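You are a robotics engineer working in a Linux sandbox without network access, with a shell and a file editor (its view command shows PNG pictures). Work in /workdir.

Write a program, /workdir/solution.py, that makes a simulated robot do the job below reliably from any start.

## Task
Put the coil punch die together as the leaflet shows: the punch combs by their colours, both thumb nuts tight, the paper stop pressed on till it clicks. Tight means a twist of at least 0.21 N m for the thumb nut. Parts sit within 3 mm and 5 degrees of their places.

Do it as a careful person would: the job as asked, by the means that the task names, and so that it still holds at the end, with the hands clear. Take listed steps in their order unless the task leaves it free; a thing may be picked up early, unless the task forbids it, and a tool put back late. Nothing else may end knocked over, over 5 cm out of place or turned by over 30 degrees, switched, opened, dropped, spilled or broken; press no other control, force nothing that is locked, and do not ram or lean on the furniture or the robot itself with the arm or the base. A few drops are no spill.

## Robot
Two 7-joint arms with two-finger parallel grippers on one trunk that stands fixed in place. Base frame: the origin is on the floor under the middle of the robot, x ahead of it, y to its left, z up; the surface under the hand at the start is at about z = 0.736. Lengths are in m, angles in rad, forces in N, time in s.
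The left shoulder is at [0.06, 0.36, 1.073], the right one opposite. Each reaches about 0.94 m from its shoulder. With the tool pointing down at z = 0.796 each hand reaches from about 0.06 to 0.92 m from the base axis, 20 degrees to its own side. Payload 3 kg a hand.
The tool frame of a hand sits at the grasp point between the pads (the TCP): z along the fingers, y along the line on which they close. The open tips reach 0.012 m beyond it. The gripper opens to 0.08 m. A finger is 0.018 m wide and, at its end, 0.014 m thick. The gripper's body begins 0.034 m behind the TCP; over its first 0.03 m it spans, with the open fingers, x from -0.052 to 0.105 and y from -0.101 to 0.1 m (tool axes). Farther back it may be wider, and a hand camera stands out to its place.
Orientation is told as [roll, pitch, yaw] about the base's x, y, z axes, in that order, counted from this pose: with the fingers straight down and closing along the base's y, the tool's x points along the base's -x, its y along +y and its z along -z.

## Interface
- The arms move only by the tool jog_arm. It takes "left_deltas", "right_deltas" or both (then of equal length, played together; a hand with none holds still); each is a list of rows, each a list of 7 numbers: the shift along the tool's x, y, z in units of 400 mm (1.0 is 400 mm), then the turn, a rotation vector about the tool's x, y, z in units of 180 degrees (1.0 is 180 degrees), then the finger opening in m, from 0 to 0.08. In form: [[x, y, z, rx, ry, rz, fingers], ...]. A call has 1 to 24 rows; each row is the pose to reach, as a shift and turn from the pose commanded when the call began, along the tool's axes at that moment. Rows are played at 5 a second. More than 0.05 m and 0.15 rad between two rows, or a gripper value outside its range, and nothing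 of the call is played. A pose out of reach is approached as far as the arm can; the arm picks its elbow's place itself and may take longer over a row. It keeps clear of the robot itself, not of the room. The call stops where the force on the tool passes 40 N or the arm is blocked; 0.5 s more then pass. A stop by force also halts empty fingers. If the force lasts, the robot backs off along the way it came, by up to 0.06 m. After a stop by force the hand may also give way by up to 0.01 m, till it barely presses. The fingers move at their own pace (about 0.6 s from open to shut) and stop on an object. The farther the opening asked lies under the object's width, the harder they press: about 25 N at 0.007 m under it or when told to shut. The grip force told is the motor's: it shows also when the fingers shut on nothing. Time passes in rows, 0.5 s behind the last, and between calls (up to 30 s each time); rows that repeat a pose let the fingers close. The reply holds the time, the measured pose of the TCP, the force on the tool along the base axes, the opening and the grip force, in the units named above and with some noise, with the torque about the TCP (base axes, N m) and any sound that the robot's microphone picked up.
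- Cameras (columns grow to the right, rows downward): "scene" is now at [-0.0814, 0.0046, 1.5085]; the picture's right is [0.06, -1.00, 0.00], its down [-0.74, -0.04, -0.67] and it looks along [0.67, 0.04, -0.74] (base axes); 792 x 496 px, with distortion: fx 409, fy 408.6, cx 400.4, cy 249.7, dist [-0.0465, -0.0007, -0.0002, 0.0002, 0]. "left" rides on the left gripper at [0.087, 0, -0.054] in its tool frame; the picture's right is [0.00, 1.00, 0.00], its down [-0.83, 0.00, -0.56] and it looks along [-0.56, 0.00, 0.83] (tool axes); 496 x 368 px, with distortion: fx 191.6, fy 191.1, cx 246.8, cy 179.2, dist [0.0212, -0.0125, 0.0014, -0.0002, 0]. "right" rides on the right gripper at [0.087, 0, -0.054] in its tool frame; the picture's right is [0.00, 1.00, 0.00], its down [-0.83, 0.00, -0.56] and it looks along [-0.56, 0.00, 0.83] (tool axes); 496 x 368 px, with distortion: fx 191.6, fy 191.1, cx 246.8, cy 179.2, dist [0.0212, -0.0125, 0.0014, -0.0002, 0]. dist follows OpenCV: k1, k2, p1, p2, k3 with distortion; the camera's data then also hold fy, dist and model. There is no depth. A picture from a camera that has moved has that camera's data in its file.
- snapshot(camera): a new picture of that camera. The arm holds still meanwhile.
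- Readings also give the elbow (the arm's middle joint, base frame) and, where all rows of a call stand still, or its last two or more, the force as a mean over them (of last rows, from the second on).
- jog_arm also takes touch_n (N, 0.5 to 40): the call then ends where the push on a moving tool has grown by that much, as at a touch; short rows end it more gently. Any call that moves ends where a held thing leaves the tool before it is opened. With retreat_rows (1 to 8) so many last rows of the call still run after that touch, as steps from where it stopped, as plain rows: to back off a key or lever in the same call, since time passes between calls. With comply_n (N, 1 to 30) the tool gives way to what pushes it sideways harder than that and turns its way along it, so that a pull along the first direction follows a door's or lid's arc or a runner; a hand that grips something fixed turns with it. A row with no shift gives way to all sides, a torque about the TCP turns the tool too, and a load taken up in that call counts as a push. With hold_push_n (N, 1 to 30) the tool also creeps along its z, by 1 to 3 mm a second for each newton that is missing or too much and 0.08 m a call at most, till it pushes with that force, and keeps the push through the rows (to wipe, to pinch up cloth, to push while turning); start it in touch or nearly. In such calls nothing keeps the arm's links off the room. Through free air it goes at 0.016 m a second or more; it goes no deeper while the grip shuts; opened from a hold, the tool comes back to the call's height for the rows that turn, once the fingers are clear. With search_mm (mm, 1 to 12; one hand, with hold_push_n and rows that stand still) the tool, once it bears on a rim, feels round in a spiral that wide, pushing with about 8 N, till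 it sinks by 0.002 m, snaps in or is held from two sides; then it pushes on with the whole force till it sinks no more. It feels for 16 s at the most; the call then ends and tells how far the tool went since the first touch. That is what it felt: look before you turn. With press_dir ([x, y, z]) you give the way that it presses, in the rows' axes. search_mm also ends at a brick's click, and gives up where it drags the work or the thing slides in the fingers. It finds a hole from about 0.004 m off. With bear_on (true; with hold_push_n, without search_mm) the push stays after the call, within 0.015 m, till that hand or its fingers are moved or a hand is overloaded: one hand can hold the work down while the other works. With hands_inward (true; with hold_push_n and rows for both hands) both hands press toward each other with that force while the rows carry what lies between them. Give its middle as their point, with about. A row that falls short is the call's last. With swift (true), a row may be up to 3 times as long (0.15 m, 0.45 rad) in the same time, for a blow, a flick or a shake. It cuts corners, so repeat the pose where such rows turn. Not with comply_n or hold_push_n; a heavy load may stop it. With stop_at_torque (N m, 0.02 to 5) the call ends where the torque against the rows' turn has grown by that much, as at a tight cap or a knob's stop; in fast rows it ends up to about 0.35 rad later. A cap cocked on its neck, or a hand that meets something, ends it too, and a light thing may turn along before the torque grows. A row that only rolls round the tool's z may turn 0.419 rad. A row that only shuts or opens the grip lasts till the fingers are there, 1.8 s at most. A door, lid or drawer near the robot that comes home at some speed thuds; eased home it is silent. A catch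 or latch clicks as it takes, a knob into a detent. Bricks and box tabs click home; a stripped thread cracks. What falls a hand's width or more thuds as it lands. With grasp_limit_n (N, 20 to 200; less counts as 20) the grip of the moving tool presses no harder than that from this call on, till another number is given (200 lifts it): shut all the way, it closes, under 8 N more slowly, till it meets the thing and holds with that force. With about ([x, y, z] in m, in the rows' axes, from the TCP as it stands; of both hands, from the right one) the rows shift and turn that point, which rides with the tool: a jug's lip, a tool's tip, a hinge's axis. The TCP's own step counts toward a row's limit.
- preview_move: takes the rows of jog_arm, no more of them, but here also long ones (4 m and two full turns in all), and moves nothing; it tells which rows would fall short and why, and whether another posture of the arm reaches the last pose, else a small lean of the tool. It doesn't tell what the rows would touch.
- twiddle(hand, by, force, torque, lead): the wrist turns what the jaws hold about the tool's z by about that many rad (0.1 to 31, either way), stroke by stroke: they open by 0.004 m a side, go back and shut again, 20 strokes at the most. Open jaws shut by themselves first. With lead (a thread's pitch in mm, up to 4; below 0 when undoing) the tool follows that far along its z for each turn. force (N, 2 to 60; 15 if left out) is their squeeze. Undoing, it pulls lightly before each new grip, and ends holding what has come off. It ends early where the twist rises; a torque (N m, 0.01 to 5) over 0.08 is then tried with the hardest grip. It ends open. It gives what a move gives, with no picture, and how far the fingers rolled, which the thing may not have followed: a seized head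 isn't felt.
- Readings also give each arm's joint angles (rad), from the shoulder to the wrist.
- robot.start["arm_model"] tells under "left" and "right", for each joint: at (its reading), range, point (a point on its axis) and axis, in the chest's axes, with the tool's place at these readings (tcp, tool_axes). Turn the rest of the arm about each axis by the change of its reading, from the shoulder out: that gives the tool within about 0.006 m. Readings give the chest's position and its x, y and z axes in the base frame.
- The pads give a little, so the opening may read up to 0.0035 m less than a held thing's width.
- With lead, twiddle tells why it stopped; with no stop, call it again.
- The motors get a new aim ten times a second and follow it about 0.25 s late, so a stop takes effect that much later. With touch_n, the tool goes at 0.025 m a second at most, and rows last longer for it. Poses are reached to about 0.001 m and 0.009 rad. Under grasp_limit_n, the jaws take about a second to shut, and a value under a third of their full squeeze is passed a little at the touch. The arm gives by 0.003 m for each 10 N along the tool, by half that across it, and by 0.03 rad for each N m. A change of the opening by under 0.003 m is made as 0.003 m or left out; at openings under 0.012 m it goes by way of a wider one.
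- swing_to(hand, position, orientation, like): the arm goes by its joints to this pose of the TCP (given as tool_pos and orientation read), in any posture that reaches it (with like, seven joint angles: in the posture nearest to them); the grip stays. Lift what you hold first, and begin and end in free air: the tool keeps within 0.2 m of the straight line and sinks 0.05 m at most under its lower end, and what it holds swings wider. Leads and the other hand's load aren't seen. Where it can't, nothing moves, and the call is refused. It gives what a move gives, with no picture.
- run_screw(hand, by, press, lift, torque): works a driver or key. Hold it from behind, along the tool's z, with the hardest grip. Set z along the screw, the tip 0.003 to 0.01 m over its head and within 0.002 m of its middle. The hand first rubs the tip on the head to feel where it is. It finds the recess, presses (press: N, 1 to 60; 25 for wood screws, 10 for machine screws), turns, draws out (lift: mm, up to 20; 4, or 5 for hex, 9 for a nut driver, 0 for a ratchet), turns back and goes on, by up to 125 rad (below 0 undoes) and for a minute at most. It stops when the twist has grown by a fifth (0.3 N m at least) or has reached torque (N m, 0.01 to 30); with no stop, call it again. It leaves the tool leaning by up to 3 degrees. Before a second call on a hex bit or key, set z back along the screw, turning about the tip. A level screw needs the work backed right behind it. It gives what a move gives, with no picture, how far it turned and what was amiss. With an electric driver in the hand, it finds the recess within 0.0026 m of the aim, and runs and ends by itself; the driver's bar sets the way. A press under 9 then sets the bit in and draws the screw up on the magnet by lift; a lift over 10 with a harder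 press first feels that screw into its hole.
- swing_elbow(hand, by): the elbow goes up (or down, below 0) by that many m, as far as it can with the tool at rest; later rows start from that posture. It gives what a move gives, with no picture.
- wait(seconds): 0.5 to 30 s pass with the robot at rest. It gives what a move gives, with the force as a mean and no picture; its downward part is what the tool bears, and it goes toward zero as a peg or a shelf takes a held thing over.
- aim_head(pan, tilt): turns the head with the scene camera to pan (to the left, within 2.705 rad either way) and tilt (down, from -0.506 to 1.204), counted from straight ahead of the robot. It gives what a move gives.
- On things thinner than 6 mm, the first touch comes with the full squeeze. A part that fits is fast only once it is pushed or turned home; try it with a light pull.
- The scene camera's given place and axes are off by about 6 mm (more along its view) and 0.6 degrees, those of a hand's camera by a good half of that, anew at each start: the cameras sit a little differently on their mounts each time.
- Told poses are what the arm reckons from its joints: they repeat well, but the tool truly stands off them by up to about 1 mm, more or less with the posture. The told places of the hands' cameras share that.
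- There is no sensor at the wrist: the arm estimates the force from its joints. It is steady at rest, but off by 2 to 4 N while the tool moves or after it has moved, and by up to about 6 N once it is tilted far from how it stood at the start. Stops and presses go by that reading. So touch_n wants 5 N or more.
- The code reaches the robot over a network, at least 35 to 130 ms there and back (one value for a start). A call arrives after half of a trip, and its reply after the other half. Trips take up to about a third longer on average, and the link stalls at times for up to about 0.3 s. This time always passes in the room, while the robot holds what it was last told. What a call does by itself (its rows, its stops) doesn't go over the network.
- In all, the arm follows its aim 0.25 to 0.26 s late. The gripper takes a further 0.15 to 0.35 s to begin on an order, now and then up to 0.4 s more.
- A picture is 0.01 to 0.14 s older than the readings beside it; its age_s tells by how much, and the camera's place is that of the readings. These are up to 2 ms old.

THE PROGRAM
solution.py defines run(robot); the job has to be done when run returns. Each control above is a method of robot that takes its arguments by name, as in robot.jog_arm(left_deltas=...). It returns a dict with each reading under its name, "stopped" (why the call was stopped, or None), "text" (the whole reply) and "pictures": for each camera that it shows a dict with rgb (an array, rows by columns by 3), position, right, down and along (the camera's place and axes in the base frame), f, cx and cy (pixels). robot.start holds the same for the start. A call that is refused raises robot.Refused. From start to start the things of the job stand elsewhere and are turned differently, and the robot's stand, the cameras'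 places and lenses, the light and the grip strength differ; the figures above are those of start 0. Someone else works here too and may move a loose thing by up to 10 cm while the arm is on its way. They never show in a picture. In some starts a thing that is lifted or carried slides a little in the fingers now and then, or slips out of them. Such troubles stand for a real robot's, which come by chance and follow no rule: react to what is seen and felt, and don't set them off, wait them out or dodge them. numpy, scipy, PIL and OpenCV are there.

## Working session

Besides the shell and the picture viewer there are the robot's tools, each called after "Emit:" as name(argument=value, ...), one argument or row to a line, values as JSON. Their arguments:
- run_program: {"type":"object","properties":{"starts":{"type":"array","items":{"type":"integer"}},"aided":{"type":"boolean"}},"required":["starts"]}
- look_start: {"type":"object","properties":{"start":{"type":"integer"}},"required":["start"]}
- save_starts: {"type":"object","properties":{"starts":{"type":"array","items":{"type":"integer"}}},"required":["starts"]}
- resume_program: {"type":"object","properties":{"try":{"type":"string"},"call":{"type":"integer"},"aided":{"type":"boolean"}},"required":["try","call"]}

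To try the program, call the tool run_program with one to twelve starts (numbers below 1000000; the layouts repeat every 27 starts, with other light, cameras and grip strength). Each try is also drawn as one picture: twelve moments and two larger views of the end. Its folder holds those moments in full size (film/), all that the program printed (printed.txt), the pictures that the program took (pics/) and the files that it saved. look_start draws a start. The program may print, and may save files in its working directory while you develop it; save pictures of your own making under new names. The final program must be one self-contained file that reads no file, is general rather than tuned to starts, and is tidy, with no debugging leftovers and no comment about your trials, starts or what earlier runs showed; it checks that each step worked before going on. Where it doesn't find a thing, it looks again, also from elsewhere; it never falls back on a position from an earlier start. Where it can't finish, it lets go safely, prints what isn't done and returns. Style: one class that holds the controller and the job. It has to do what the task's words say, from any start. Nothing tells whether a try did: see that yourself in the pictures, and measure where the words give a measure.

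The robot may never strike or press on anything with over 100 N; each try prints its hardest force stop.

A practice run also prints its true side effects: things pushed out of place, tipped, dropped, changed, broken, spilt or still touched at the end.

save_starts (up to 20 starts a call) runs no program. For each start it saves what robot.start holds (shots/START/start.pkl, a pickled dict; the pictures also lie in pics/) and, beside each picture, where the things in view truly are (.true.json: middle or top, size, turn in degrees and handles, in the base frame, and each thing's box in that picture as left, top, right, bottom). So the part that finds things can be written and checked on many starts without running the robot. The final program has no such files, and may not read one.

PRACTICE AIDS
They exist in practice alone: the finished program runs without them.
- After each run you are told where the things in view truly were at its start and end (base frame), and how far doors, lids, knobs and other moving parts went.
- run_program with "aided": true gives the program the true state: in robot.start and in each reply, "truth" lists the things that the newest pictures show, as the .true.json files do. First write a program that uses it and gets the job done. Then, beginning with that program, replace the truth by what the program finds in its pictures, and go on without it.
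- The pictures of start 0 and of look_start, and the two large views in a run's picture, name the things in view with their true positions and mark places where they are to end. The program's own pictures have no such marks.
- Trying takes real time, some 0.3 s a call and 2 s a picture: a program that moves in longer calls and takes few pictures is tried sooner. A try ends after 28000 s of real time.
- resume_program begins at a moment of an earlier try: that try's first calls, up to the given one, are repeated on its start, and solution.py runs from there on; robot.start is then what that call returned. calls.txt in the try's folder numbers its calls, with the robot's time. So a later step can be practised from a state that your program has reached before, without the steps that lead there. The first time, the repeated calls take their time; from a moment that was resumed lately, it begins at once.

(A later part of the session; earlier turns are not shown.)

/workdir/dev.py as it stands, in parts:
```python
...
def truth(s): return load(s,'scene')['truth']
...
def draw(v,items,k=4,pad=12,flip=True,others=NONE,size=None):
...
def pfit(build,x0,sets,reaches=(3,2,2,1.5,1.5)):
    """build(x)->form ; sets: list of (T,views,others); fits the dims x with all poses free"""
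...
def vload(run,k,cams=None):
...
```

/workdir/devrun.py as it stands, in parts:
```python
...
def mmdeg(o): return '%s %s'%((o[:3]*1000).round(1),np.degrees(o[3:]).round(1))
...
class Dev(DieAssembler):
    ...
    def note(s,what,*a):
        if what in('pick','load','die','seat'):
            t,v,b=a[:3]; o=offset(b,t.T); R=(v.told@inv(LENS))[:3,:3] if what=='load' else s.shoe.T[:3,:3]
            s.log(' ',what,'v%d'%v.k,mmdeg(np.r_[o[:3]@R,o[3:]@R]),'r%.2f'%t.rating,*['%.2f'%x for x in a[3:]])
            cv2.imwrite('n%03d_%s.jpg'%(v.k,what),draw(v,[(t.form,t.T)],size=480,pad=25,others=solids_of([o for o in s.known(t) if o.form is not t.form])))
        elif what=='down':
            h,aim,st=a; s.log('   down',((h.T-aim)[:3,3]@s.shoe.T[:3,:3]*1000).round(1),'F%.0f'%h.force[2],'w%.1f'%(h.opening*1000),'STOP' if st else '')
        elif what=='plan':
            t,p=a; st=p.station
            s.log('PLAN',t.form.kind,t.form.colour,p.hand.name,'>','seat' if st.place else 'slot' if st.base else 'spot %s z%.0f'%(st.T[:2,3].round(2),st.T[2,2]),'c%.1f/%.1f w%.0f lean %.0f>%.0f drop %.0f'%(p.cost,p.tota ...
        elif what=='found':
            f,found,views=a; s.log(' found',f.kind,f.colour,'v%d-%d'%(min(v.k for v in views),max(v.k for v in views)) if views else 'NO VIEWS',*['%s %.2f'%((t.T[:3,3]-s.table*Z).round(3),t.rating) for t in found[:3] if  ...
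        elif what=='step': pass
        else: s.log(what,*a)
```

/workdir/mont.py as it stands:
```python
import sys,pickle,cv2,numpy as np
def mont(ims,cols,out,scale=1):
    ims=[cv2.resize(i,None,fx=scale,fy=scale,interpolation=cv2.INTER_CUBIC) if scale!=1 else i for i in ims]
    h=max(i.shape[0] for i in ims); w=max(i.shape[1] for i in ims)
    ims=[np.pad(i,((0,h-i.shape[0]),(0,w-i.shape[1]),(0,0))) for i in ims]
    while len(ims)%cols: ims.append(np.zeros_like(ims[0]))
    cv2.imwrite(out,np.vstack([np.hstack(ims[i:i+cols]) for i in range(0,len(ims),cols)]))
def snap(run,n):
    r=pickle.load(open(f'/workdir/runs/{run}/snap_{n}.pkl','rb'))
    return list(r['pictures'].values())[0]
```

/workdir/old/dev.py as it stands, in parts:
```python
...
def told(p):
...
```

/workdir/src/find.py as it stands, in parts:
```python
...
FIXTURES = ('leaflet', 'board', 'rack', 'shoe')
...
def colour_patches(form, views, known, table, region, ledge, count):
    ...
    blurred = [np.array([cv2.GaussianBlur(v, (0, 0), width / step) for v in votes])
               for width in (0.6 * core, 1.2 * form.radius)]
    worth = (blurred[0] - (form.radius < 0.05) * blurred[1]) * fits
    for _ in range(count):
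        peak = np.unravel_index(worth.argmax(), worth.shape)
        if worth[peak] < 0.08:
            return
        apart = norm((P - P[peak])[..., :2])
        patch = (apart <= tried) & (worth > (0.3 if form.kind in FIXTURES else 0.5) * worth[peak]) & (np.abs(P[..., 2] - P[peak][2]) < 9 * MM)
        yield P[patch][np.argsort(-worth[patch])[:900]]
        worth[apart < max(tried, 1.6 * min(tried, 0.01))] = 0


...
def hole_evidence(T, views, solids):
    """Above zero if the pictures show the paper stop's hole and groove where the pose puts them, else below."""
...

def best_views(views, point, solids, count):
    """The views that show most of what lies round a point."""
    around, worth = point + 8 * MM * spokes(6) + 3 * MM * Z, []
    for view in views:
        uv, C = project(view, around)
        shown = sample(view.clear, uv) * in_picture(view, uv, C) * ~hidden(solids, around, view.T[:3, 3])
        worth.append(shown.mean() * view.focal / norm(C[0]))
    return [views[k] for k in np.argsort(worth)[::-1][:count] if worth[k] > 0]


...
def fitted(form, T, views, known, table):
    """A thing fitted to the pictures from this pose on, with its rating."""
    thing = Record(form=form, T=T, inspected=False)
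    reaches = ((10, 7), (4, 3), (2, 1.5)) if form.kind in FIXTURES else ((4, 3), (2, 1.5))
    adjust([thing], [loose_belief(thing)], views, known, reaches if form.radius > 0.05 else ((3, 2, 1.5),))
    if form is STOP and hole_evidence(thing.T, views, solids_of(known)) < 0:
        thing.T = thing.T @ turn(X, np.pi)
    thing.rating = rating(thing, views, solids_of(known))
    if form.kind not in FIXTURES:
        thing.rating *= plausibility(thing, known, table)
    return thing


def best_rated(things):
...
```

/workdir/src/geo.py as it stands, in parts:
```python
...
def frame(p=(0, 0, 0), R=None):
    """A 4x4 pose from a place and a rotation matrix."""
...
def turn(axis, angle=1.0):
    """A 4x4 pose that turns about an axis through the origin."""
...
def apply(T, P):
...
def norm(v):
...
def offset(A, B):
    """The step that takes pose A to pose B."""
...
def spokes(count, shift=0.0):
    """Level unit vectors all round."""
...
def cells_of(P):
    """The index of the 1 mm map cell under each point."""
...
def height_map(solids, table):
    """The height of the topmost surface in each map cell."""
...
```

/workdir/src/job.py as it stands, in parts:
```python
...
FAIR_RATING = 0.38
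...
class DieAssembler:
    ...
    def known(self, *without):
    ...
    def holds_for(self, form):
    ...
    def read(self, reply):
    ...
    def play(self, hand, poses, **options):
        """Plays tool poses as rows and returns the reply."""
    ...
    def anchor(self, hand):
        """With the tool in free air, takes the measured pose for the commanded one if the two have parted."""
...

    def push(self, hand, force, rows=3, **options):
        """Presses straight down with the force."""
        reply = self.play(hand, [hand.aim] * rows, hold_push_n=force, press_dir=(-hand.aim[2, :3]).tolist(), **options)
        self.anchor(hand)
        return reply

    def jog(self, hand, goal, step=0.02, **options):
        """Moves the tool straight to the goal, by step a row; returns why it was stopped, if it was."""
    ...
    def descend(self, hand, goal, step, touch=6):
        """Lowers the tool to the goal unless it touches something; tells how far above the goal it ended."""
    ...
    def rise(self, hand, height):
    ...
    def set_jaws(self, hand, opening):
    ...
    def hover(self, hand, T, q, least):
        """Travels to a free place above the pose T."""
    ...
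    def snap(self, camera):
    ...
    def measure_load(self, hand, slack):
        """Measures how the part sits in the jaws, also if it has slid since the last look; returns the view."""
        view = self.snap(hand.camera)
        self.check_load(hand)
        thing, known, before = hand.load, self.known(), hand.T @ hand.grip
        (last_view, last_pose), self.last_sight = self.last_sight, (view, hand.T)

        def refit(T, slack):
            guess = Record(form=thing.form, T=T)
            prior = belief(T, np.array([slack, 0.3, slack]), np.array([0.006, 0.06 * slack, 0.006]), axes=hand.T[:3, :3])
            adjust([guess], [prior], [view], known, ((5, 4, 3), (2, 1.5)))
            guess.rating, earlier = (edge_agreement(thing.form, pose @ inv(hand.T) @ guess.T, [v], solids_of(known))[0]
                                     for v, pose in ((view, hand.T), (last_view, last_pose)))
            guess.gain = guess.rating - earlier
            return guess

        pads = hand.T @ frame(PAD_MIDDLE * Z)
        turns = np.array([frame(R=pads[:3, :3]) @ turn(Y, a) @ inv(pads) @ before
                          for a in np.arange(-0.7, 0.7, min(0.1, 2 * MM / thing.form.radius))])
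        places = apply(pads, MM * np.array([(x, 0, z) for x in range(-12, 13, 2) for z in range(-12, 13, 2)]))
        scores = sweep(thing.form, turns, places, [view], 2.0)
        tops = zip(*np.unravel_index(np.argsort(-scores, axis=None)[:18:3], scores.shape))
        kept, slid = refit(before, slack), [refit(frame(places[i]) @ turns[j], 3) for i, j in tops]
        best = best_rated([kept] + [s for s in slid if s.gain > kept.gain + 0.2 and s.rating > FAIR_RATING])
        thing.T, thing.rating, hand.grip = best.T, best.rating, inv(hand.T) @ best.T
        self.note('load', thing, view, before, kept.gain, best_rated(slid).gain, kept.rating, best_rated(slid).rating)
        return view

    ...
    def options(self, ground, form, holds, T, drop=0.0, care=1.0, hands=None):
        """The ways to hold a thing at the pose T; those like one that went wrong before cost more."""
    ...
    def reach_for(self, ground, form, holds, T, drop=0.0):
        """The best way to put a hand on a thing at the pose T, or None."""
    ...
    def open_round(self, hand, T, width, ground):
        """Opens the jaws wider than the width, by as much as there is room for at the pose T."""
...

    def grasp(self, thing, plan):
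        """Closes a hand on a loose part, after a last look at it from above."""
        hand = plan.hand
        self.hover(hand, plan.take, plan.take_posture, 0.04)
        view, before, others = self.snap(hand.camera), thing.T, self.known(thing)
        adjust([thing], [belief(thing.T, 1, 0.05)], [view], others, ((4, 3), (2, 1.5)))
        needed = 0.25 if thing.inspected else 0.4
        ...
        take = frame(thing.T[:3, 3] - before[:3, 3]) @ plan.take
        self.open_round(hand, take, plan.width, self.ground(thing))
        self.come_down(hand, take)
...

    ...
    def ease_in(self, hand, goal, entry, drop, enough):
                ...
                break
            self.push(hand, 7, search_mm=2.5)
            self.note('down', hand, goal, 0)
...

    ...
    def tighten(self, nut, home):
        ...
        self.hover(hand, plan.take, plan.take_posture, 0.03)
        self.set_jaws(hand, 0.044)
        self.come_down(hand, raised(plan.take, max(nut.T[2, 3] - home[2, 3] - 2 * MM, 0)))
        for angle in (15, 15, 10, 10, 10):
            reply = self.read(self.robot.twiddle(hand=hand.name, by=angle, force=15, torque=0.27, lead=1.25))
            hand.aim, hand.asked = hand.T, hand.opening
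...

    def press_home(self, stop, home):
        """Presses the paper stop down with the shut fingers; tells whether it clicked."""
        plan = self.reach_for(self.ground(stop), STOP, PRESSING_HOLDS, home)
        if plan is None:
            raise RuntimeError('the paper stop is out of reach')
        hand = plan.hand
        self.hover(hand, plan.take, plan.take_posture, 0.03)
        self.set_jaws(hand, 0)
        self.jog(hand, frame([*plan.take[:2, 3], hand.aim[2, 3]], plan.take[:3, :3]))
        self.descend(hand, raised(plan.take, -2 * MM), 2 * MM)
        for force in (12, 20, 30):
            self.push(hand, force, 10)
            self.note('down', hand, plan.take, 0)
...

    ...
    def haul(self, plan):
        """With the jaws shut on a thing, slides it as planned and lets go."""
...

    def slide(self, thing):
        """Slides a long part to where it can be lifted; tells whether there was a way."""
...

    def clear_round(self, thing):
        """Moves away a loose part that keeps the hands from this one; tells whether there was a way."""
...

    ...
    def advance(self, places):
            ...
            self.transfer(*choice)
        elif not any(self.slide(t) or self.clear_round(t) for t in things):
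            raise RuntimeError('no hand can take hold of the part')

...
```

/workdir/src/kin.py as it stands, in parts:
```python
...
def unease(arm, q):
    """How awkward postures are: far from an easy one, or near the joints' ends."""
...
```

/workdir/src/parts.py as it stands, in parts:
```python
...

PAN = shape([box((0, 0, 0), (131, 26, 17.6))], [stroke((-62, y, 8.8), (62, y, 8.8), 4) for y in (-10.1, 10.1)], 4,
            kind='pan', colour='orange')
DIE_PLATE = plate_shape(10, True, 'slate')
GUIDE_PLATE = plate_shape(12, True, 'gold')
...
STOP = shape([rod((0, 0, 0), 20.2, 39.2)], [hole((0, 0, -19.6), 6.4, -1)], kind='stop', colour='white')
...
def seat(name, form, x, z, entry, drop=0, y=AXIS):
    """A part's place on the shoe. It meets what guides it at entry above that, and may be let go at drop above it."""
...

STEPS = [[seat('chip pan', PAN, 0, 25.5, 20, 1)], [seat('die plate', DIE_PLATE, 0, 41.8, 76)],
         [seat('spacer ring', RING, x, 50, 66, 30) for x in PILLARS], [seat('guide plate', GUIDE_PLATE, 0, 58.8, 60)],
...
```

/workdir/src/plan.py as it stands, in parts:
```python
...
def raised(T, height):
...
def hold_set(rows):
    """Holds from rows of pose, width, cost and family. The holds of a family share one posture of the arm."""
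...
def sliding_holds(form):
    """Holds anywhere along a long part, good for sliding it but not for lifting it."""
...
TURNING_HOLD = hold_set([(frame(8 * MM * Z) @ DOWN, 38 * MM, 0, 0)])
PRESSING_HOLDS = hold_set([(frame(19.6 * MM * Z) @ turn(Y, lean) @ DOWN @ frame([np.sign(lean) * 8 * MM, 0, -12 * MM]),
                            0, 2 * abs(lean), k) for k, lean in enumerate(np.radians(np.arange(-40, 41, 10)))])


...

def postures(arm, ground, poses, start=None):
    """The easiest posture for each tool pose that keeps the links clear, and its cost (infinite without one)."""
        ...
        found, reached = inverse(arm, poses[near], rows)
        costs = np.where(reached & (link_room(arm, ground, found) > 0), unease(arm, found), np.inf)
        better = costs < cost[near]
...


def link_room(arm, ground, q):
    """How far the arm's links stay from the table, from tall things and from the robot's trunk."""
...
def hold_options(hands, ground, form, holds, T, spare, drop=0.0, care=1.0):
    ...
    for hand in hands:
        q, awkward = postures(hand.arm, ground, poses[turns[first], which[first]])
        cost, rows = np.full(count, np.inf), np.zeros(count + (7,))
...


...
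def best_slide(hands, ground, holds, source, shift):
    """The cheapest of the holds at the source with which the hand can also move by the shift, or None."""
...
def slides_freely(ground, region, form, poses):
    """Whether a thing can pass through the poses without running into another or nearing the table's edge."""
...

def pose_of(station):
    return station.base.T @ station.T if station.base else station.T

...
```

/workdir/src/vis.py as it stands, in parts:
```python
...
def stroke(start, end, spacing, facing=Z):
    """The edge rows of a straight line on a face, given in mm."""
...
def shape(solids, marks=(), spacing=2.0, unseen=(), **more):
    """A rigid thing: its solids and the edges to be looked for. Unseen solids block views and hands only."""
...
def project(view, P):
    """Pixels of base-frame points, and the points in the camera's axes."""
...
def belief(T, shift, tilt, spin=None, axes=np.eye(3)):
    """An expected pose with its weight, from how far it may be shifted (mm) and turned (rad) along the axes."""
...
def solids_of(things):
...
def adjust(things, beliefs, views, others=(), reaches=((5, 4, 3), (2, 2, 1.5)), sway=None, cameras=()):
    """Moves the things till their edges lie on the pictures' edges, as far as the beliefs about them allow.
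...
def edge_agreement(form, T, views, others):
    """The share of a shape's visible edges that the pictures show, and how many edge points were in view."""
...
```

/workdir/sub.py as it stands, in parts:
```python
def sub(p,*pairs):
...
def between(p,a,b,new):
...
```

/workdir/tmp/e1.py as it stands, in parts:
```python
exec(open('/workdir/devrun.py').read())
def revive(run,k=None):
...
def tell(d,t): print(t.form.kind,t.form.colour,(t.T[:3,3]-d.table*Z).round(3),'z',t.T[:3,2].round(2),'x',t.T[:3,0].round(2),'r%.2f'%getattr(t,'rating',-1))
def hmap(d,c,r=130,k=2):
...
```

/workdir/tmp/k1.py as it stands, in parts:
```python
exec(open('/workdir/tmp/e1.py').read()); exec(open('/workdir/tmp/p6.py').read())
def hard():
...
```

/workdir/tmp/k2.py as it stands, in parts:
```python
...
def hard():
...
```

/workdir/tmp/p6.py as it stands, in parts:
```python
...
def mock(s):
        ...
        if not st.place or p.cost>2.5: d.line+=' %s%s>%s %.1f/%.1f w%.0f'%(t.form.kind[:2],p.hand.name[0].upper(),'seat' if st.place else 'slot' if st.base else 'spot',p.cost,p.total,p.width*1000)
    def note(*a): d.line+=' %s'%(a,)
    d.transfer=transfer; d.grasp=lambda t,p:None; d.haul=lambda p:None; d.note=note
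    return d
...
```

```bash
cd /workdir && export OMP_NUM_THREADS=1 && cat > tmp/q1.py <<'E'
exec(open('/workdir/tmp/e1.py').read())
d=revive('022_start28',200); V=d.views(20,22); t=[t for t in d.loose if t.form is PAN][0]; tell(d,t)
T=frame([*t.T[:2,3],d.table+.0088])@turn(Z,np.arctan2(t.T[1,0],t.T[0,0]))
u=fitted(PAN,T,V,d.known(t),d.table); tell(d,u)
ims=[]
for v in V:
    a=draw(v,[(PAN,u.T)],size=620); ims.append(a)
    f=Record(**vars(PAN)); f.edges=PAN.edges[[int(np.argmax(PAN.edges[:,:3]@w)) for w in itertools.product((-1,1),(-1,1),(-1,1))]]
    ims.append(draw(v,[(f,u.T)],size=620))
mont(ims,2,'/workdir/tmp/m.png')
E
python tmp/q1.py
```

```text
pan orange [0.554 0.136 0.008] z [-0.11  0.01 -0.99] x [ 0.11  0.99 -0.  ] r0.68
pan orange [0.554 0.136 0.008] z [ 0.11 -0.01  0.99] x [0.11 0.99 0.  ] r0.64
```

View /workdir/tmp/m.png

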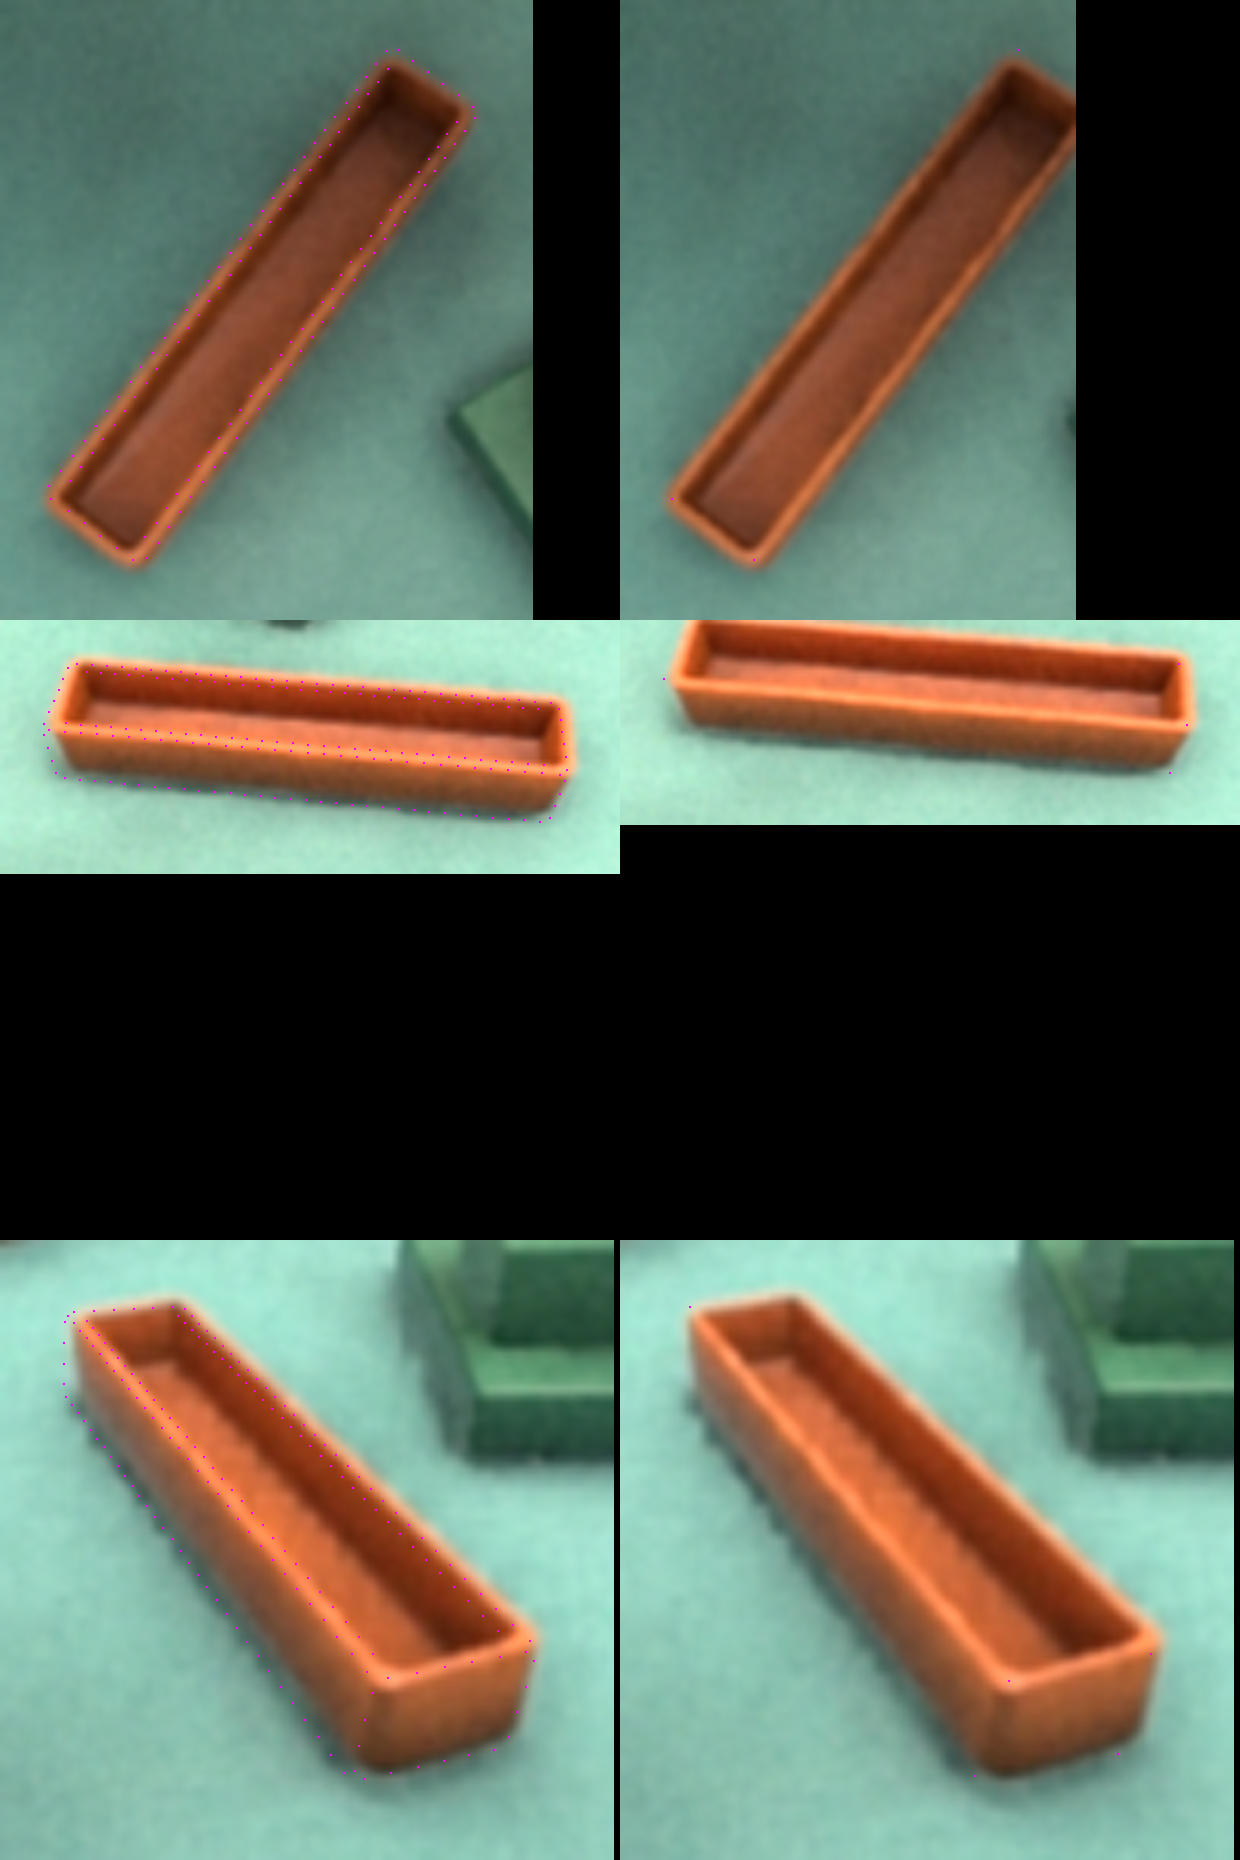

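```bash
cd /workdir && export OMP_NUM_THREADS=1 && for r in 019_start7 019_start23 020_start0 020_start20 020_start25 020_start3 022_start31 022_start37 022_start32 022_start35 022_start36; do echo $r $(./lg $r | grep -A7 'PLAN pan' | grep -E 'pick|load' | awk '{print $4,$5}' | head -3) $(./lg $r | grep 'found pan' | cut -d' ' -f7-); done; python - <<'E'
exec(open('/workdir/dev.py').read())
print([t for t in truth(0) if 'pan' in t['name']])
E
```

```text
019_start7 pick v20 load v21 load v22 orange v1-19 [0.792 0.09 0.01] 0.72
019_start23 pick v34 load v35 pick v43 orange v1-33 [0.481 0.008 0.01] 0.81 orange v40-42 [0.445 0.03 0.01] 0.66 orange v49-51 [0.444 0.032 0.009] 0.55 orange v49-51 [0.444 0.032 0.009] 0.55 orange v58-60 [0.445 0.029 0.009] 0.59 orange v58-60 [0.445 0.029 0.009] 0.59 orange v67-69 [0.445 0.029 0.009] 0.55 orange v67-69 [0.445 0.03 0.009] 0.56 orange v76-78 [0.445 0.03 0.008] 0.63 orange v76-78 [0.445 0.03 0.008] 0.63
020_start0 pick v34 load v35 load v36 orange v15-33 [0.653 0.092 0.01] 0.72
020_start20 pick v20 load v21 load v22 orange v1-19 [0.598 0.059 0.009] 0.60
020_start25 pick v24 load v25 load v26 orange v1-19 [0.565 0.12 0.009] 0.71
020_start3 pick v31 load v32 load v33 orange v1-19 [0.45 0.272 0.01] 0.69
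022_start31 pick v20 load v22 load v23 orange v1-19 [0.728 0.233 0.01] 0.78
022_start37 pick v20 pick v24 load v26 orange v1-19 [0.472 0.012 0.01] 0.75 orange v21-23 [0.536 0.047 0.01] 0.75 orange v21-23 [0.536 0.047 0.01] 0.75
022_start32 pick v131 load v133 load v134 orange v1-19 [0.596 0.018 0.01] 0.73
022_start35 orange v1-19 [0.515 0.067 0.011] 0.54 [0.695 0.605 0.016] 0.25 orange v20-22 [0.517 0.066 0.009] 0.72
022_start36 orange v1-19 [0.847 0.224 0.011] 0.62
[{'name': 'chip pan', 'centre': [0.654, 0.091, 0.745], 'size': [0.132, 0.026, 0.018], 'yaw': -29.0, 'tilt': 0, 'foot_top_z': [0.736, 0.754]}]
```

```bash
cd /workdir && export OMP_NUM_THREADS=1 && cat > tmp/q2.py <<'E'
exec(open('/workdir/tmp/e1.py').read())
def pan(x):
    L,W,H,l,w=x['L'],x['W'],x['H'],x['l']/2,x['w']/2
    return shape([box((0,0,0),(L,W,H))],[stroke((-62,y,H/2),(62,y,H/2),4) for y in(-w,w)]+[stroke((u,-9,H/2),(u,9,H/2),2) for u in(-l,l)],4,kind='pan',colour='orange')
sets=[];D=[]
for run,ks in (('022_start28',(20,21,22)),('022_start35',(20,21,22)),('022_start37',(21,22,23,24)),('022_start31',(20,))):
    d=revive(run,0); vs=[vload(run,k,d.cams) for k in ks]; tr=[t for v in vs for t in v.truth if 'pan' in t['name']][0]
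    T=frame([*tr['centre'][:2],d.table+.009])@turn(Z,np.radians(tr['yaw'])); V=[v.view for v in vs]
    K=[t for t in d.known() if t.form is not PAN]
    sets.append((T,V,solids_of(K))); D.append((d,K))
if __name__=='__main__':
  x,Ts=pfit(pan,dict(L=132,W=26,H=18,l=127,w=21),sets,(2,1.5,1.5,1.5))
  for F in (PAN,pan(x),pan(dict(L=131.6,W=26,H=17.8,l=126,w=20.4))):
    for (T,V,_),(d,K) in zip(sets,D):
        out=[]
        for dx in(0,3,-3):
            u=fitted(F,T@frame([dx*MM,0,0]),V,K,d.table); o=offset(T,u.T); out.append(mmdeg(np.r_[o[:3]@T[:3,:3],o[3:]@T[:3,:3]])+' %.2f'%u.rating)
        print(*out,sep=' | ')
    print()
E
python tmp/q2.py
```

```text
n 2070 med|r| 0.167 {'L': 131.06, 'W': 25.74, 'H': 17.05, 'l': 126.33, 'w': 20.27}
[-1.6 -1.  -0.7] [-6.5  0.   0.5] 0.64 | [ 0.1 -1.  -0.6] [-6.6 -0.   0.5] 0.63 | [-1.8 -1.  -0.7] [-6.5 -0.   0.5] 0.64
[-0.5  0.6  1. ] [ 0.7 -0.1  0.1] 0.74 | [-0.3  0.6  1. ] [ 0.8 -0.1  0.1] 0.73 | [-0.6  0.6  1. ] [ 0.7 -0.1  0.1] 0.74
[0.1 0.7 0.6] [ 1.3  0.1 -0.4] 0.74 | [0.1 0.7 0.6] [ 1.2  0.1 -0.4] 0.74 | [0.1 0.7 0.6] [ 1.3  0.1 -0.4] 0.74
[-0.3 -0.  -0.3] [ 0.7  0.9 -0.3] 0.80 | [ 3.1 -0.3 -0. ] [-1.1  2.4 -0.3] 0.71 | [-2.7 -0.  -0.2] [ 0.9  0.9 -0.3] 0.81

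[-0.4 -0.2  0.5] [-2.   0.1  0.5] 0.67 | [-0.4 -0.9 -0.1] [-5.7  0.2  0.5] 0.62 | [-0.9 -0.8 -0.2] [-5.5  0.1  0.5] 0.60
[-0.2  0.6  1.2] [ 0.7 -0.1  0.1] 0.76 | [-0.2  0.6  1.2] [ 0.7 -0.1  0.1] 0.76 | [-0.2  0.6  1.2] [ 0.7 -0.1  0.1] 0.76
[0.1 0.5 0.8] [ 0.4 -0.1 -0.4] 0.76 | [0.1 0.5 0.8] [ 0.4 -0.1 -0.4] 0.76 | [0.  0.6 0.8] [ 0.5 -0.1 -0.4] 0.76
[-0.4 -0.3  0.2] [-0.6  1.3 -0.3] 0.85 | [ 2.  -0.   0.2] [ 1.3  1.1 -0.3] 0.75 | [-0.4 -0.3  0.3] [-0.6  1.2 -0.3] 0.85

[-0.8 -1.  -0.6] [-6.3  0.2  0.5] 0.61 | [ 0.2 -1.  -0.7] [-6.6  0.2  0.5] 0.60 | [-1.1 -1.  -0.6] [-6.4  0.1  0.5] 0.61
[-0.2  0.5  0.9] [ 0.4 -0.1  0.1] 0.73 | [-0.2  0.5  1. ] [ 0.4 -0.1  0.1] 0.73 | [-0.2  0.5  0.9] [ 0.4 -0.1  0.1] 0.73
[-0.   0.8  0.6] [ 1.9 -0.1 -0.4] 0.73 | [-0.   0.8  0.6] [ 1.9 -0.1 -0.4] 0.73 | [-2.5  0.8  0.6] [ 2.2 -0.  -0.4] 0.67
[-0.4 -0.2 -0.7] [-0.6  2.1 -0.3] 0.76 | [ 2.1  0.1 -0.8] [ 2.2  1.5 -0.4] 0.70 | [-0.4 -0.3 -0.7] [-0.9  2.1 -0.3] 0.75
```

```bash
cd /workdir && export OMP_NUM_THREADS=1 && python - <<'E'
import re,glob
for f in sorted(glob.glob('/workdir/runs/02[02]_*/log.txt')):
    plan=''
    for l in open(f):
        if 'PLAN' in l: plan=' '.join(l.split()[4:6]+l.split()[-5:-2])
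        if ' load ' in l:
            n=[float(x) for x in re.findall(r'-?\d+\.?\d*',l.split('load')[1])]
            if max(map(abs,n[1:4]))>1.5 or max(map(abs,n[4:7]))>4: print(f.split('/')[-2],plan,re.sub(' +',' ',l.split('load')[1].strip()))
E
```

```text
020_start0 nut steel w28 lean 0>0 v142 [-0.5 -0. 5.8] [ 0.1 33.4 -0. ] r0.41 0.16 0.41
020_start0 nut steel w28 lean -40>-40 v186 [ 5.4 -0. 11.1] [ 0. 3.9 -0. ] r0.13 0.03 0.13
020_start20 pan orange w26 lean 20>20 v22 [-1.9 -0.6 5.8] [-0.1 0.2 -0.2] r0.57 0.48 0.57
020_start20 comb yellow w16 lean -51>-50 v51 [-6.6 0.5 6.4] [-0.1 0.5 0.2] r0.50 0.38 0.50
020_start20 comb yellow w16 lean -51>-50 v52 [ 2.5 0.3 -11.1] [ 0. -6.5 0. ] r0.27 0.00 0.27
020_start20 comb yellow w24 lean 59>-30 v61 [-3. -0. 12.5] [-0.1 9.4 0. ] r0.50 0.36 0.50
020_start20 comb blue w24 lean 3>0 v81 [-0.1 0. -0.4] [ 0. -4.3 -0. ] r0.35 0.35 0.36
020_start20 stop white w20 lean -21>70 v118 [5.4 0.5 4.3] [ 0. 22. 0.] r0.73 0.52 0.73
020_start25 sleeve black w22 lean 40>40 v80 [-2.9 0. 1.5] [-0. 5.2 -0. ] r0.59 0.42 0.59
020_start3 pan orange w26 lean 20>20 v33 [-5.2 0.1 13.2] [-0.1 -2. 0.3] r0.57 0.45 0.57
020_start3 plate slate w36 lean 20>20 v37 [-5.6 0.3 6.4] [-0.2 -4. 0.5] r0.22 0.13 0.22
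020_start3 plate slate w36 lean 23>15 v64 [ 5.5 -0.3 2.1] [-0. 6.8 0. ] r0.62 0.31 0.62
020_start3 stop white w20 lean -30>60 v163 [ 4.1 -0.1 2.6] [ 0. 12.9 -0. ] r0.79 0.64 0.79
020_start3 stop white w20 lean -30>60 v164 [-2.1 0.4 2. ] [0. 0.7 0. ] r0.87 0.77 0.87
022_start31 stop white w20 lean 21>20 v124 [-4.5 0.1 -8.9] [ 0.1 -41.9 -0. ] r0.72 0.21 0.64 0.61 0.72
022_start31 stop white w20 lean -30>60 v130 [3.9 0.2 2.9] [ 0. 16. 0.] r0.85 0.19 0.45 0.81 0.85
022_start37 stop white w20 lean -21>70 v123 [4.6 0.2 4.1] [ 0. 19.1 -0. ] r0.90 -0.10 0.46 0.46 0.90
022_start37 stop white w20 lean -21>70 v124 [-5.1 -0.1 3.9] [-0. -0.2 0. ] r0.89 -0.08 0.15 0.74 0.89
022_start37 stop white w20 lean 41>40 v133 [-7.4 0. -5.3] [ -0. -27.7 -0. ] r0.70 0.02 0.38 0.59 0.70
022_start37 stop white w20 lean 50>-40 v140 [ 4.9 -0.1 -6.4] [ 0. -8.4 -0. ] r0.62 -0.07 0.31 0.51 0.62
```

```bash
cd /workdir && export OMP_NUM_THREADS=1 && cat > tmp/q3.py <<'E'
exec(open('/workdir/tmp/e1.py').read())
ims=[]
for run,ks in (('022_start31',(123,124,129,130)),('022_start37',(122,123,124,132,133,139,140))):
    for k in ks:
        v=vload(run,k).view; c=project(v,apply(v.told@inv(LENS),[0,0,0]))[0].astype(int)
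        im=cv2.resize(pic(v)[c[1]-70:c[1]+60,c[0]-65:c[0]+65][::-1,::-1],None,fx=2.3,fy=2.3,interpolation=cv2.INTER_CUBIC); cv2.putText(im,run[-2:]+':%d'%k,(2,14),0,.5,(0,255,255)); ims.append(im)
mont(ims,4,'/workdir/tmp/m.png')
E
python tmp/q3.py
```

```text
(no output)
```

View /workdir/tmp/m.png

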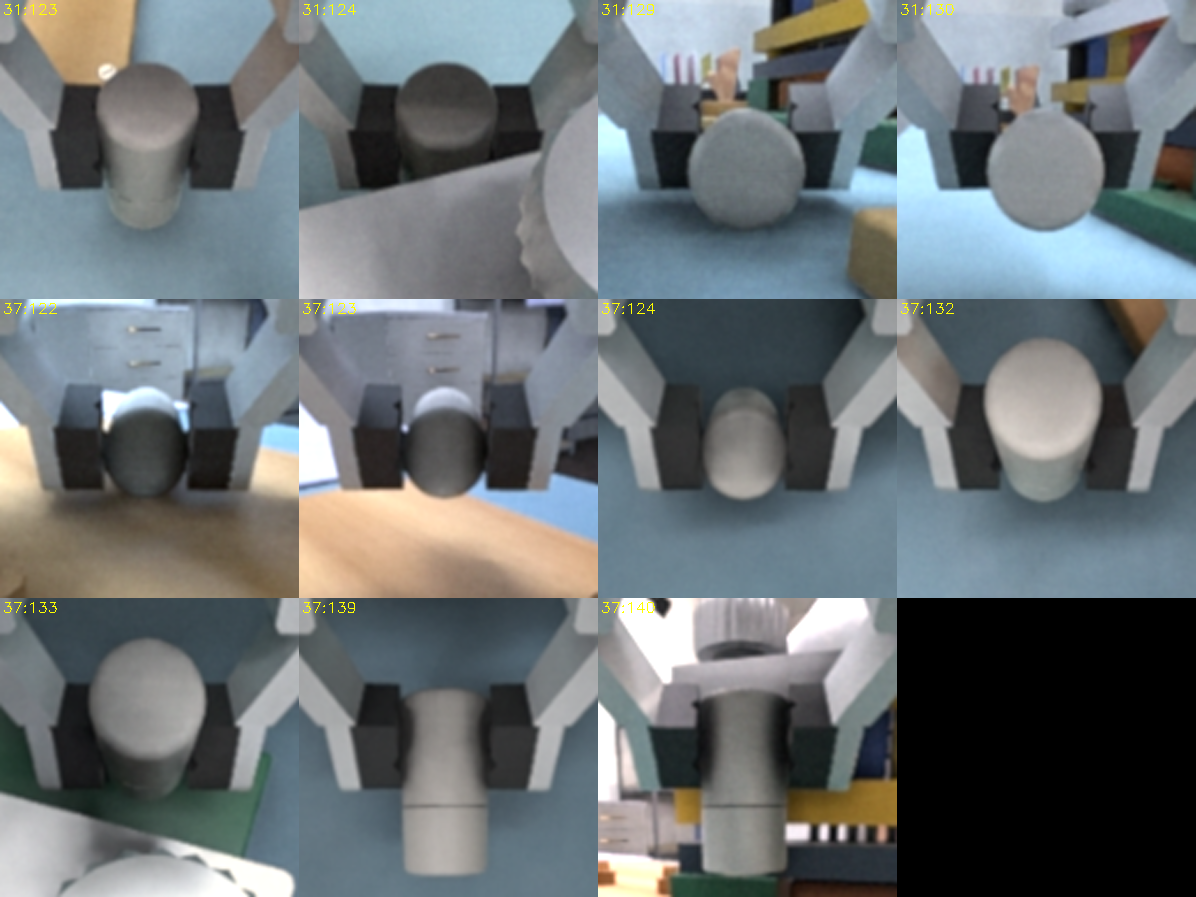

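```bash
cd /workdir && export OMP_NUM_THREADS=1 && cp -r src old/src_ctx6 && cat > tmp/ed.py <<'E'
import sys; sys.path.insert(0,'/workdir')
from sub import *
sub('src/parts.py',("""PAN = shape([box((0, 0, 0), (131, 26, 17.6))], [stroke((-62, y, 8.8), (62, y, 8.8), 4) for y in (-10.1, 10.1)], 4,
            kind='pan', colour='orange')
""","""PAN_MOUTH = np.vstack([stroke((-62, y, 8.5), (62, y, 8.5), 4) for y in (-10.15, 10.15)]
                      + [stroke((x, -9, 8.5), (x, 9, 8.5), 2) for x in (-63.15, 63.15)])
PAN = shape([box((0, 0, 0), (131, 25.8, 17))], [PAN_MOUTH], 4, kind='pan', colour='orange')
"""),("seat('chip pan', PAN, 0, 25.5, 20, 1)","seat('chip pan', PAN, 0, 25.7, 20, 1)"))
sub('src/find.py',('''def best_views(''','''def mouth_evidence(T, views, solids):
    """Above zero if the pictures show the pan's mouth where the pose puts it, below if on the opposite side."""
    mouth = Record(solids=PAN.solids, edges=PAN_MOUTH)
    sides = [edge_agreement(mouth, T @ turn(X, angle), views, solids) for angle in (0, np.pi)]
    return sum(sign * (share - 0.25) * count for sign, (share, count) in zip((1, -1), sides))


def best_views('''),
("""    if form is STOP and hole_evidence(thing.T, views, solids_of(known)) < 0:
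""","""    evidence = {'stop': hole_evidence, 'pan': mouth_evidence}.get(form.kind)
    if evidence and evidence(thing.T, views, solids_of(known)) < 0:
"""),
("""        patch = (apart <= tried) & (worth > (0.3 if form.kind in FIXTURES else 0.5) * worth[peak]) & (np.abs(P[..., 2] - P[peak][2]) < 9 * MM)
""","""        least = (0.3 if form.kind in FIXTURES else 0.5) * worth[peak]
        patch = (apart <= tried) & (worth > least) & (np.abs(P[..., 2] - P[peak][2]) < 9 * MM)
"""))
sub('src/plan.py',("""PRESSING_HOLDS = hold_set([(frame(19.6 * MM * Z) @ turn(Y, lean) @ DOWN @ frame([np.sign(lean) * 8 * MM, 0, -12 * MM]),
                            0, 2 * abs(lean), k) for k, lean in enumerate(np.radians(np.arange(-40, 41, 10)))])
""","""PRESSING_HOLDS = hold_set([(turn(Y, lean) @ DOWN @ frame([np.sign(lean) * 8 * MM, 0, -12 * MM]), 0, 2 * abs(lean), k)
                           for k, lean in enumerate(np.radians(np.arange(-50, 51, 10)))])
"""),
("def postures(arm, ground, poses, start=None):","def postures(arm, ground, poses, start=None, care=1.0):"),
("np.where(reached & (link_room(arm, ground, found) > 0), unease(arm, found), np.inf)","np.where(reached & (link_room(arm, ground, found) > 0.025 * (care - 1)), unease(arm, found), np.inf)"),
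("postures(hand.arm, ground, poses[turns[first], which[first]])","postures(hand.arm, ground, poses[turns[first], which[first]], care=care)"),
('''def pose_of(station):''','''def slide_paths(ground, region, thing):
    """The ways along which a thing can be slid, as straight legs: single legs first, then pairs; short before long."""
    ways = apply(turn(Z, np.arctan2(thing.T[1, 0], thing.T[0, 0])), spokes(12))
    paths, ends = [np.zeros((0, 3))], [np.zeros(3)]
    for _ in range(2):
        longer = []
        for path, way in itertools.product(paths, ways):
            for length in (0.015, 0.025, 0.04, 0.06, 0.09, 0.13, 0.17):
                poses = np.array([frame(path.sum(0) + along * way) @ thing.T for along in np.linspace(0, length, 12)])
                if not slides_freely(ground, region, thing.form, poses):
                    break
                longer.append(np.vstack([path, length * way]))
        paths = sorted(longer, key=lambda legs: norm(legs).sum())
        for path in paths:
            if len(path) == 1 or norm(ends - path.sum(0)).min() > 0.025:
                ends.append(path.sum(0))
                yield path


def pose_of(station):'''))
sub('src/job.py',('''    def push(self, hand, force, rows=3, **options):
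        """Presses straight down with the force."""
        reply = self.play(hand, [hand.aim] * rows, hold_push_n=force, press_dir=(-hand.aim[2, :3]).tolist(), **options)
        self.anchor(hand)
        return reply
''','''    def push(self, hand, force, poses, **options):
        """Plays the poses while pressing straight down with the force."""
        self.play(hand, poses, hold_push_n=force, press_dir=(-hand.aim[2, :3]).tolist(), **options)
        self.anchor(hand)
'''),
("self.push(hand, 7, search_mm=2.5)","self.push(hand, 7, [hand.aim] * 3, search_mm=2.5)"),
("""        best = best_rated([kept] + [s for s in slid if s.gain > kept.gain + 0.2 and s.rating > FAIR_RATING])
""","""        best = best_rated([kept] + [s for s in slid if kept.gain < -0.15 < 0.15 < s.gain and s.rating > FAIR_RATING])
"""),
("""        elif not any(self.slide(t) or self.clear_round(t) for t in things):
""","""        elif not any(self.clear_round(t) or self.slide(t) for t in things):
            for thing in things:
                thing.rating, thing.inspected = 0, False
"""),
("""        self.set_jaws(hand, 0.044)
        self.rise(hand, 0.03)
        return bool(reply['stopped'])
""","""        tight = bool(reply['stopped']) and hand.opening > 22 * MM
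        self.set_jaws(hand, 0.044)
        self.rise(hand, 0.03)
        return tight
"""))
between('src/job.py','    def grasp(self','        self.open_round(hand, take','''    def touch_down(self, hand, T):
        """From above the pose T, sets the shut fingers on what lies there."""
        self.set_jaws(hand, 0)
        self.jog(hand, frame([*T[:2, 3], hand.aim[2, 3]], T[:3, :3]))
        self.descend(hand, raised(T, -2 * MM), 2 * MM)

    def approach(self, thing, plan):
        """Takes the hand over a loose part for a last look at it; returns the tool's pose at the part."""
        self.hover(plan.hand, plan.take, plan.take_posture, 0.04)
        view, before, others = self.snap(plan.hand.camera), thing.T, self.known(thing)
        adjust([thing], [belief(thing.T, 1, 0.05)], [view], others, ((4, 3), (2, 1.5)))
        shown, count = edge_agreement(thing.form, thing.T, [view], solids_of(others))
        self.note('pick', thing, view, before, shown, count)
        needed = 0.25 * (count > 15) if thing.inspected else 0.4
        thing.rating, thing.inspected = 0, False
        if shown < needed or norm(offset(before, thing.T) * [1, 1, 1, 0.015, 0.015, 0.015]) > 4 * MM:
            raise RuntimeError('the part is not where it was')
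        return frame(thing.T[:3, 3] - before[:3, 3]) @ plan.take

    def grasp(self, thing, plan):
        """Closes a hand on a loose part."""
        hand, take = plan.hand, self.approach(thing, plan)
''')
between('src/job.py','    def press_home(self','        for force in (12, 20, 30)','''    def press_home(self, stop, home):
        """Presses the paper stop down with the shut fingers; tells whether it clicked."""
        plan = self.reach_for(self.ground(stop), STOP, PRESSING_HOLDS, raised(home, STOP.hull[:, 2].max()))
        if plan is None:
            raise RuntimeError('the paper stop is out of reach')
        hand = plan.hand
        self.approach(stop, plan)
        self.touch_down(hand, plan.take)
''')
sub('src/job.py',("self.push(hand, force, 10)","self.push(hand, force, [hand.aim] * 10)"))
between('src/job.py','    def slide(self','    def clear_round','''    def drag(self, thing, plan):
        """Presses on top of a part with the shut fingers and takes it along as planned."""
        hand, shift = plan.hand, (plan.leave - plan.take)[:3, 3]
        self.touch_down(hand, self.approach(thing, plan))
        poses = [frame(max(share, 0) * shift) @ hand.aim for share in np.linspace(-0.15, 1, 24)]
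        self.push(hand, 25 if thing.form.kind == 'plate' else 6, poses)
        self.rise(hand, 0.04)

    def slide(self, thing):
        """Slides a part toward where it can be lifted; tells whether there was a way."""
        form, ground = thing.form, self.ground(thing)
        top = frame(thing.T[:3, 3])
        top[2, 3] = height_map(solids_of([thing]), self.table)[cells_of(top[:3, 3])]
        means = [(form, sliding_holds(form), thing.T)] * int(form.radius > 0.05) + [(STOP, PRESSING_HOLDS, top)]
        means = [(holds, self.options(ground, like, holds, T, care=0.2)) for like, holds, T in means]
        for legs in slide_paths(ground, self.region, thing):
            ends = [frame(legs.sum(0) - short * legs[-1]) @ thing.T for short in (0, 0.3)]
            if not all(self.reach_for(ground, form, self.holds_for(form), T) for T in ends):
                continue
            for holds, source in means:
                if plan := best_slide(self.hands, ground, holds, source, legs[0]):
                    self.note('SLIDE', form.kind, holds is PRESSING_HOLDS, legs.ravel(), plan.cost)
                    self.mishaps.append(plan.take)
                    if holds is PRESSING_HOLDS:
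                        self.drag(thing, plan)
                    else:
                        self.grasp(thing, plan)
                        self.haul(plan)
                    thing.T = frame(legs[0]) @ thing.T
                    return True
        return False

''')
sub('devrun.py',("mmdeg(np.r_[o[:3]@R,o[3:]@R]),'r%.2f'%t.rating,","mmdeg(np.r_[o[:3]@R,o[3:]@R]),'r%.2f'%t.rating if what!='pick' else '',"))
sub('tmp/p6.py',("d.haul=lambda p:None;","d.haul=lambda p:None; d.drag=d.grasp;"),("def note(*a): d.line+=' %s'%(a,)","def note(*a): d.line+=' <'+' '.join(str(np.round(x,2) if isinstance(x,float) else x) for x in a)+'>'"))
E
python tmp/ed.py && (timeout 550 python tmp/p6.py 0 2 6 9 11 3 4 > tmp/o0 2>&1 & timeout 550 python tmp/p6.py 1 2 6 9 11 3 4 > tmp/o1 2>&1; wait; cat tmp/o0 tmp/o1)
```

```text
holds 4.5s [921, 959, 959, 1411, 10760, 10778, 10790, 1237, 854, 3284, 1428]
2 12+76s  coL>seat 2.5/2.5 w24 coR>spot 3.4/8.1 w45 coL>seat 3.2/3.2 w24 coR>spot 4.1/8.9 w43 coL>seat 3.3/3.3 w24 coR>spot 4.7/9.7 w22 coR>seat 3.6/3.6 w24 <SLIDE comb True [0.014 0.089 0.   ] 1.46> coL>spot 4.1/9.2 w41 coL>seat 3.7/3.7 w24
9 13+41s  paL>seat 3.0/3.0 w26 coR>spot 3.4/7.9 w45 coR>seat 3.0/3.0 w24 coR>spot 3.4/8.4 w41 coR>seat 3.5/3.5 w24
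3 14+47s  <SLIDE plate False [ 0.    -0.015  0.   ] 1.45> coR>spot 3.0/7.3 w24 coL>seat 2.8/2.8 w24 <SLIDE plate False [-0.001  0.015  0.   ] 2.14> plL>seat 5.1/5.1 w36 stR>spot 1.4/3.4 w20
holds 4.5s [921, 959, 959, 1411, 10760, 10778, 10790, 1237, 854, 3284, 1428]
6 32+45s  TOW [-0.103 -0.038] coR>seat 2.7/2.7 w24 coR>spot 3.4/7.7 w43 coR>seat 2.8/2.8 w24 <SLIDE comb True [ 0.009 -0.012  0.   ] 0.39> coR>spot 2.7/6.7 w16 coR>seat 2.5/2.5 w16 [['top bar']: no hand can ] [['paper stop']: the part is ]
11 13+36s  <SLIDE ring True [-0.015 -0.     0.   ] 0.94> coR>spot 1.5/6.2 w24 coL>seat 3.1/3.1 w24
4 14+32s  plL>seat 3.5/3.5 w36 coR>seat 3.7/3.7 w24 <SLIDE plate False [0.008 0.013 0.   ] 1.43>
```

```bash
cd /workdir && export OMP_NUM_THREADS=1 && cat > tmp/k3.py <<'E'
exec(open('/workdir/tmp/k2.py').read())
for s,d,t in hard():
    if t.form.kind not in('plate','pan'): continue
    print(s,end=' '); tell(d,t); g=d.ground(t); t0=time.time()
    top = frame(t.T[:3, 3]); top[2, 3] = height_map(solids_of([t]), d.table)[cells_of(top[:3, 3])]
    o=d.options(g,STOP,PRESSING_HOLDS,top,care=.2); print({k:v.costs.round(1) for k,v in o.items()})
    P=list(slide_paths(g,d.region,t)); print(len(P),time.time()-t0)
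    for p in P[:60 if t.form is not PAN else 5]:
        a=d.reach_for(g,t.form,d.holds_for(t.form),frame(p.sum(0))@t.T); b=best_slide(d.hands,g,PRESSING_HOLDS,o,p[0])
        if a or len(p)==1: print(p[:,:2].ravel(),a and round(a.cost,1),b and round(b.cost,1))
    if t.form is not PAN: cv2.imwrite('/workdir/tmp/m.png',hmap(d,t.T[:3,3]-.08*X,300,1))
    d.note=print; d.drag=d.grasp=lambda *a:None; d.haul=d.drag; t0=time.time(); print(d.slide(t),time.time()-t0)
E
python tmp/k3.py
```

```text
6 plate steel [0.933 0.313 0.011] z [0.27 0.01 0.96] x [ 0.03 -1.   -0.  ] r1.00
{'left': array([inf, 0.8, inf, inf, inf, inf, inf, inf, 0.3, 0.3, 0.6]), 'right': array([inf, inf, inf, inf, inf, inf, inf, inf, inf, inf, inf])}
73 1.1068949699401855
[0.007 0.013] None 1.4
[ 0.    -0.015] None 1.4
[ 0.013 -0.007] None 2.9
[0.015 0.   ] None None
[0.013 0.008] None None
[-0.     0.015] None 1.4
[-0.007 -0.013] None 1.4
[ 0.008 -0.013] None 1.8
[-0.008  0.013] None 1.4
[0.021 0.013] None None
[0.012 0.022] None 1.8
[ 0.001 -0.025] None 1.4
[ 0.013 -0.021] None 2.9
[ 0.022 -0.012] None None
[0.025 0.001] None None
[-0.001  0.025] None 1.4
[ 0.001 -0.04 ] None 1.4
[ 0.021 -0.034] None None
[0.019 0.035] None None
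[-0.001  0.04 ] None 1.4
[ 0.002 -0.06 ] None 2.9
[-0.002  0.06 ] None 1.4
[ 0.003 -0.09 ] None None
[-0.003  0.09 ] None 1.4
[ 0.004 -0.13 ] None None
[-0.004  0.13 ] None 1.4
[ 0.005 -0.17 ] None None
[-0.005  0.17 ] None 1.4
False 3.5511155128479004
36 pan orange [0.848 0.224 0.01 ] z [0.03 0.   1.  ] x [ 0.1   1.   -0.01] r0.62
{'left': array([inf, 0.5, 0.1, 0.1, 0. , 0.3, 0.1, 0.1, 0.1, 0.2, 0.4]), 'right': array([inf, inf, inf, inf, inf, inf, inf, inf, inf, inf, inf])}
90 2.128610610961914
[-0.014 -0.006] 1.3 0.3
[0.001 0.015] None 0.3
[-0.006  0.014] 1.0 0.3
[-0.012  0.009] 0.8 0.3
[-0.015  0.001] 1.2 0.3
SLIDE pan True [-0.014 -0.006  0.   ] 0.25345583444866215
True 1.1494636535644531
```

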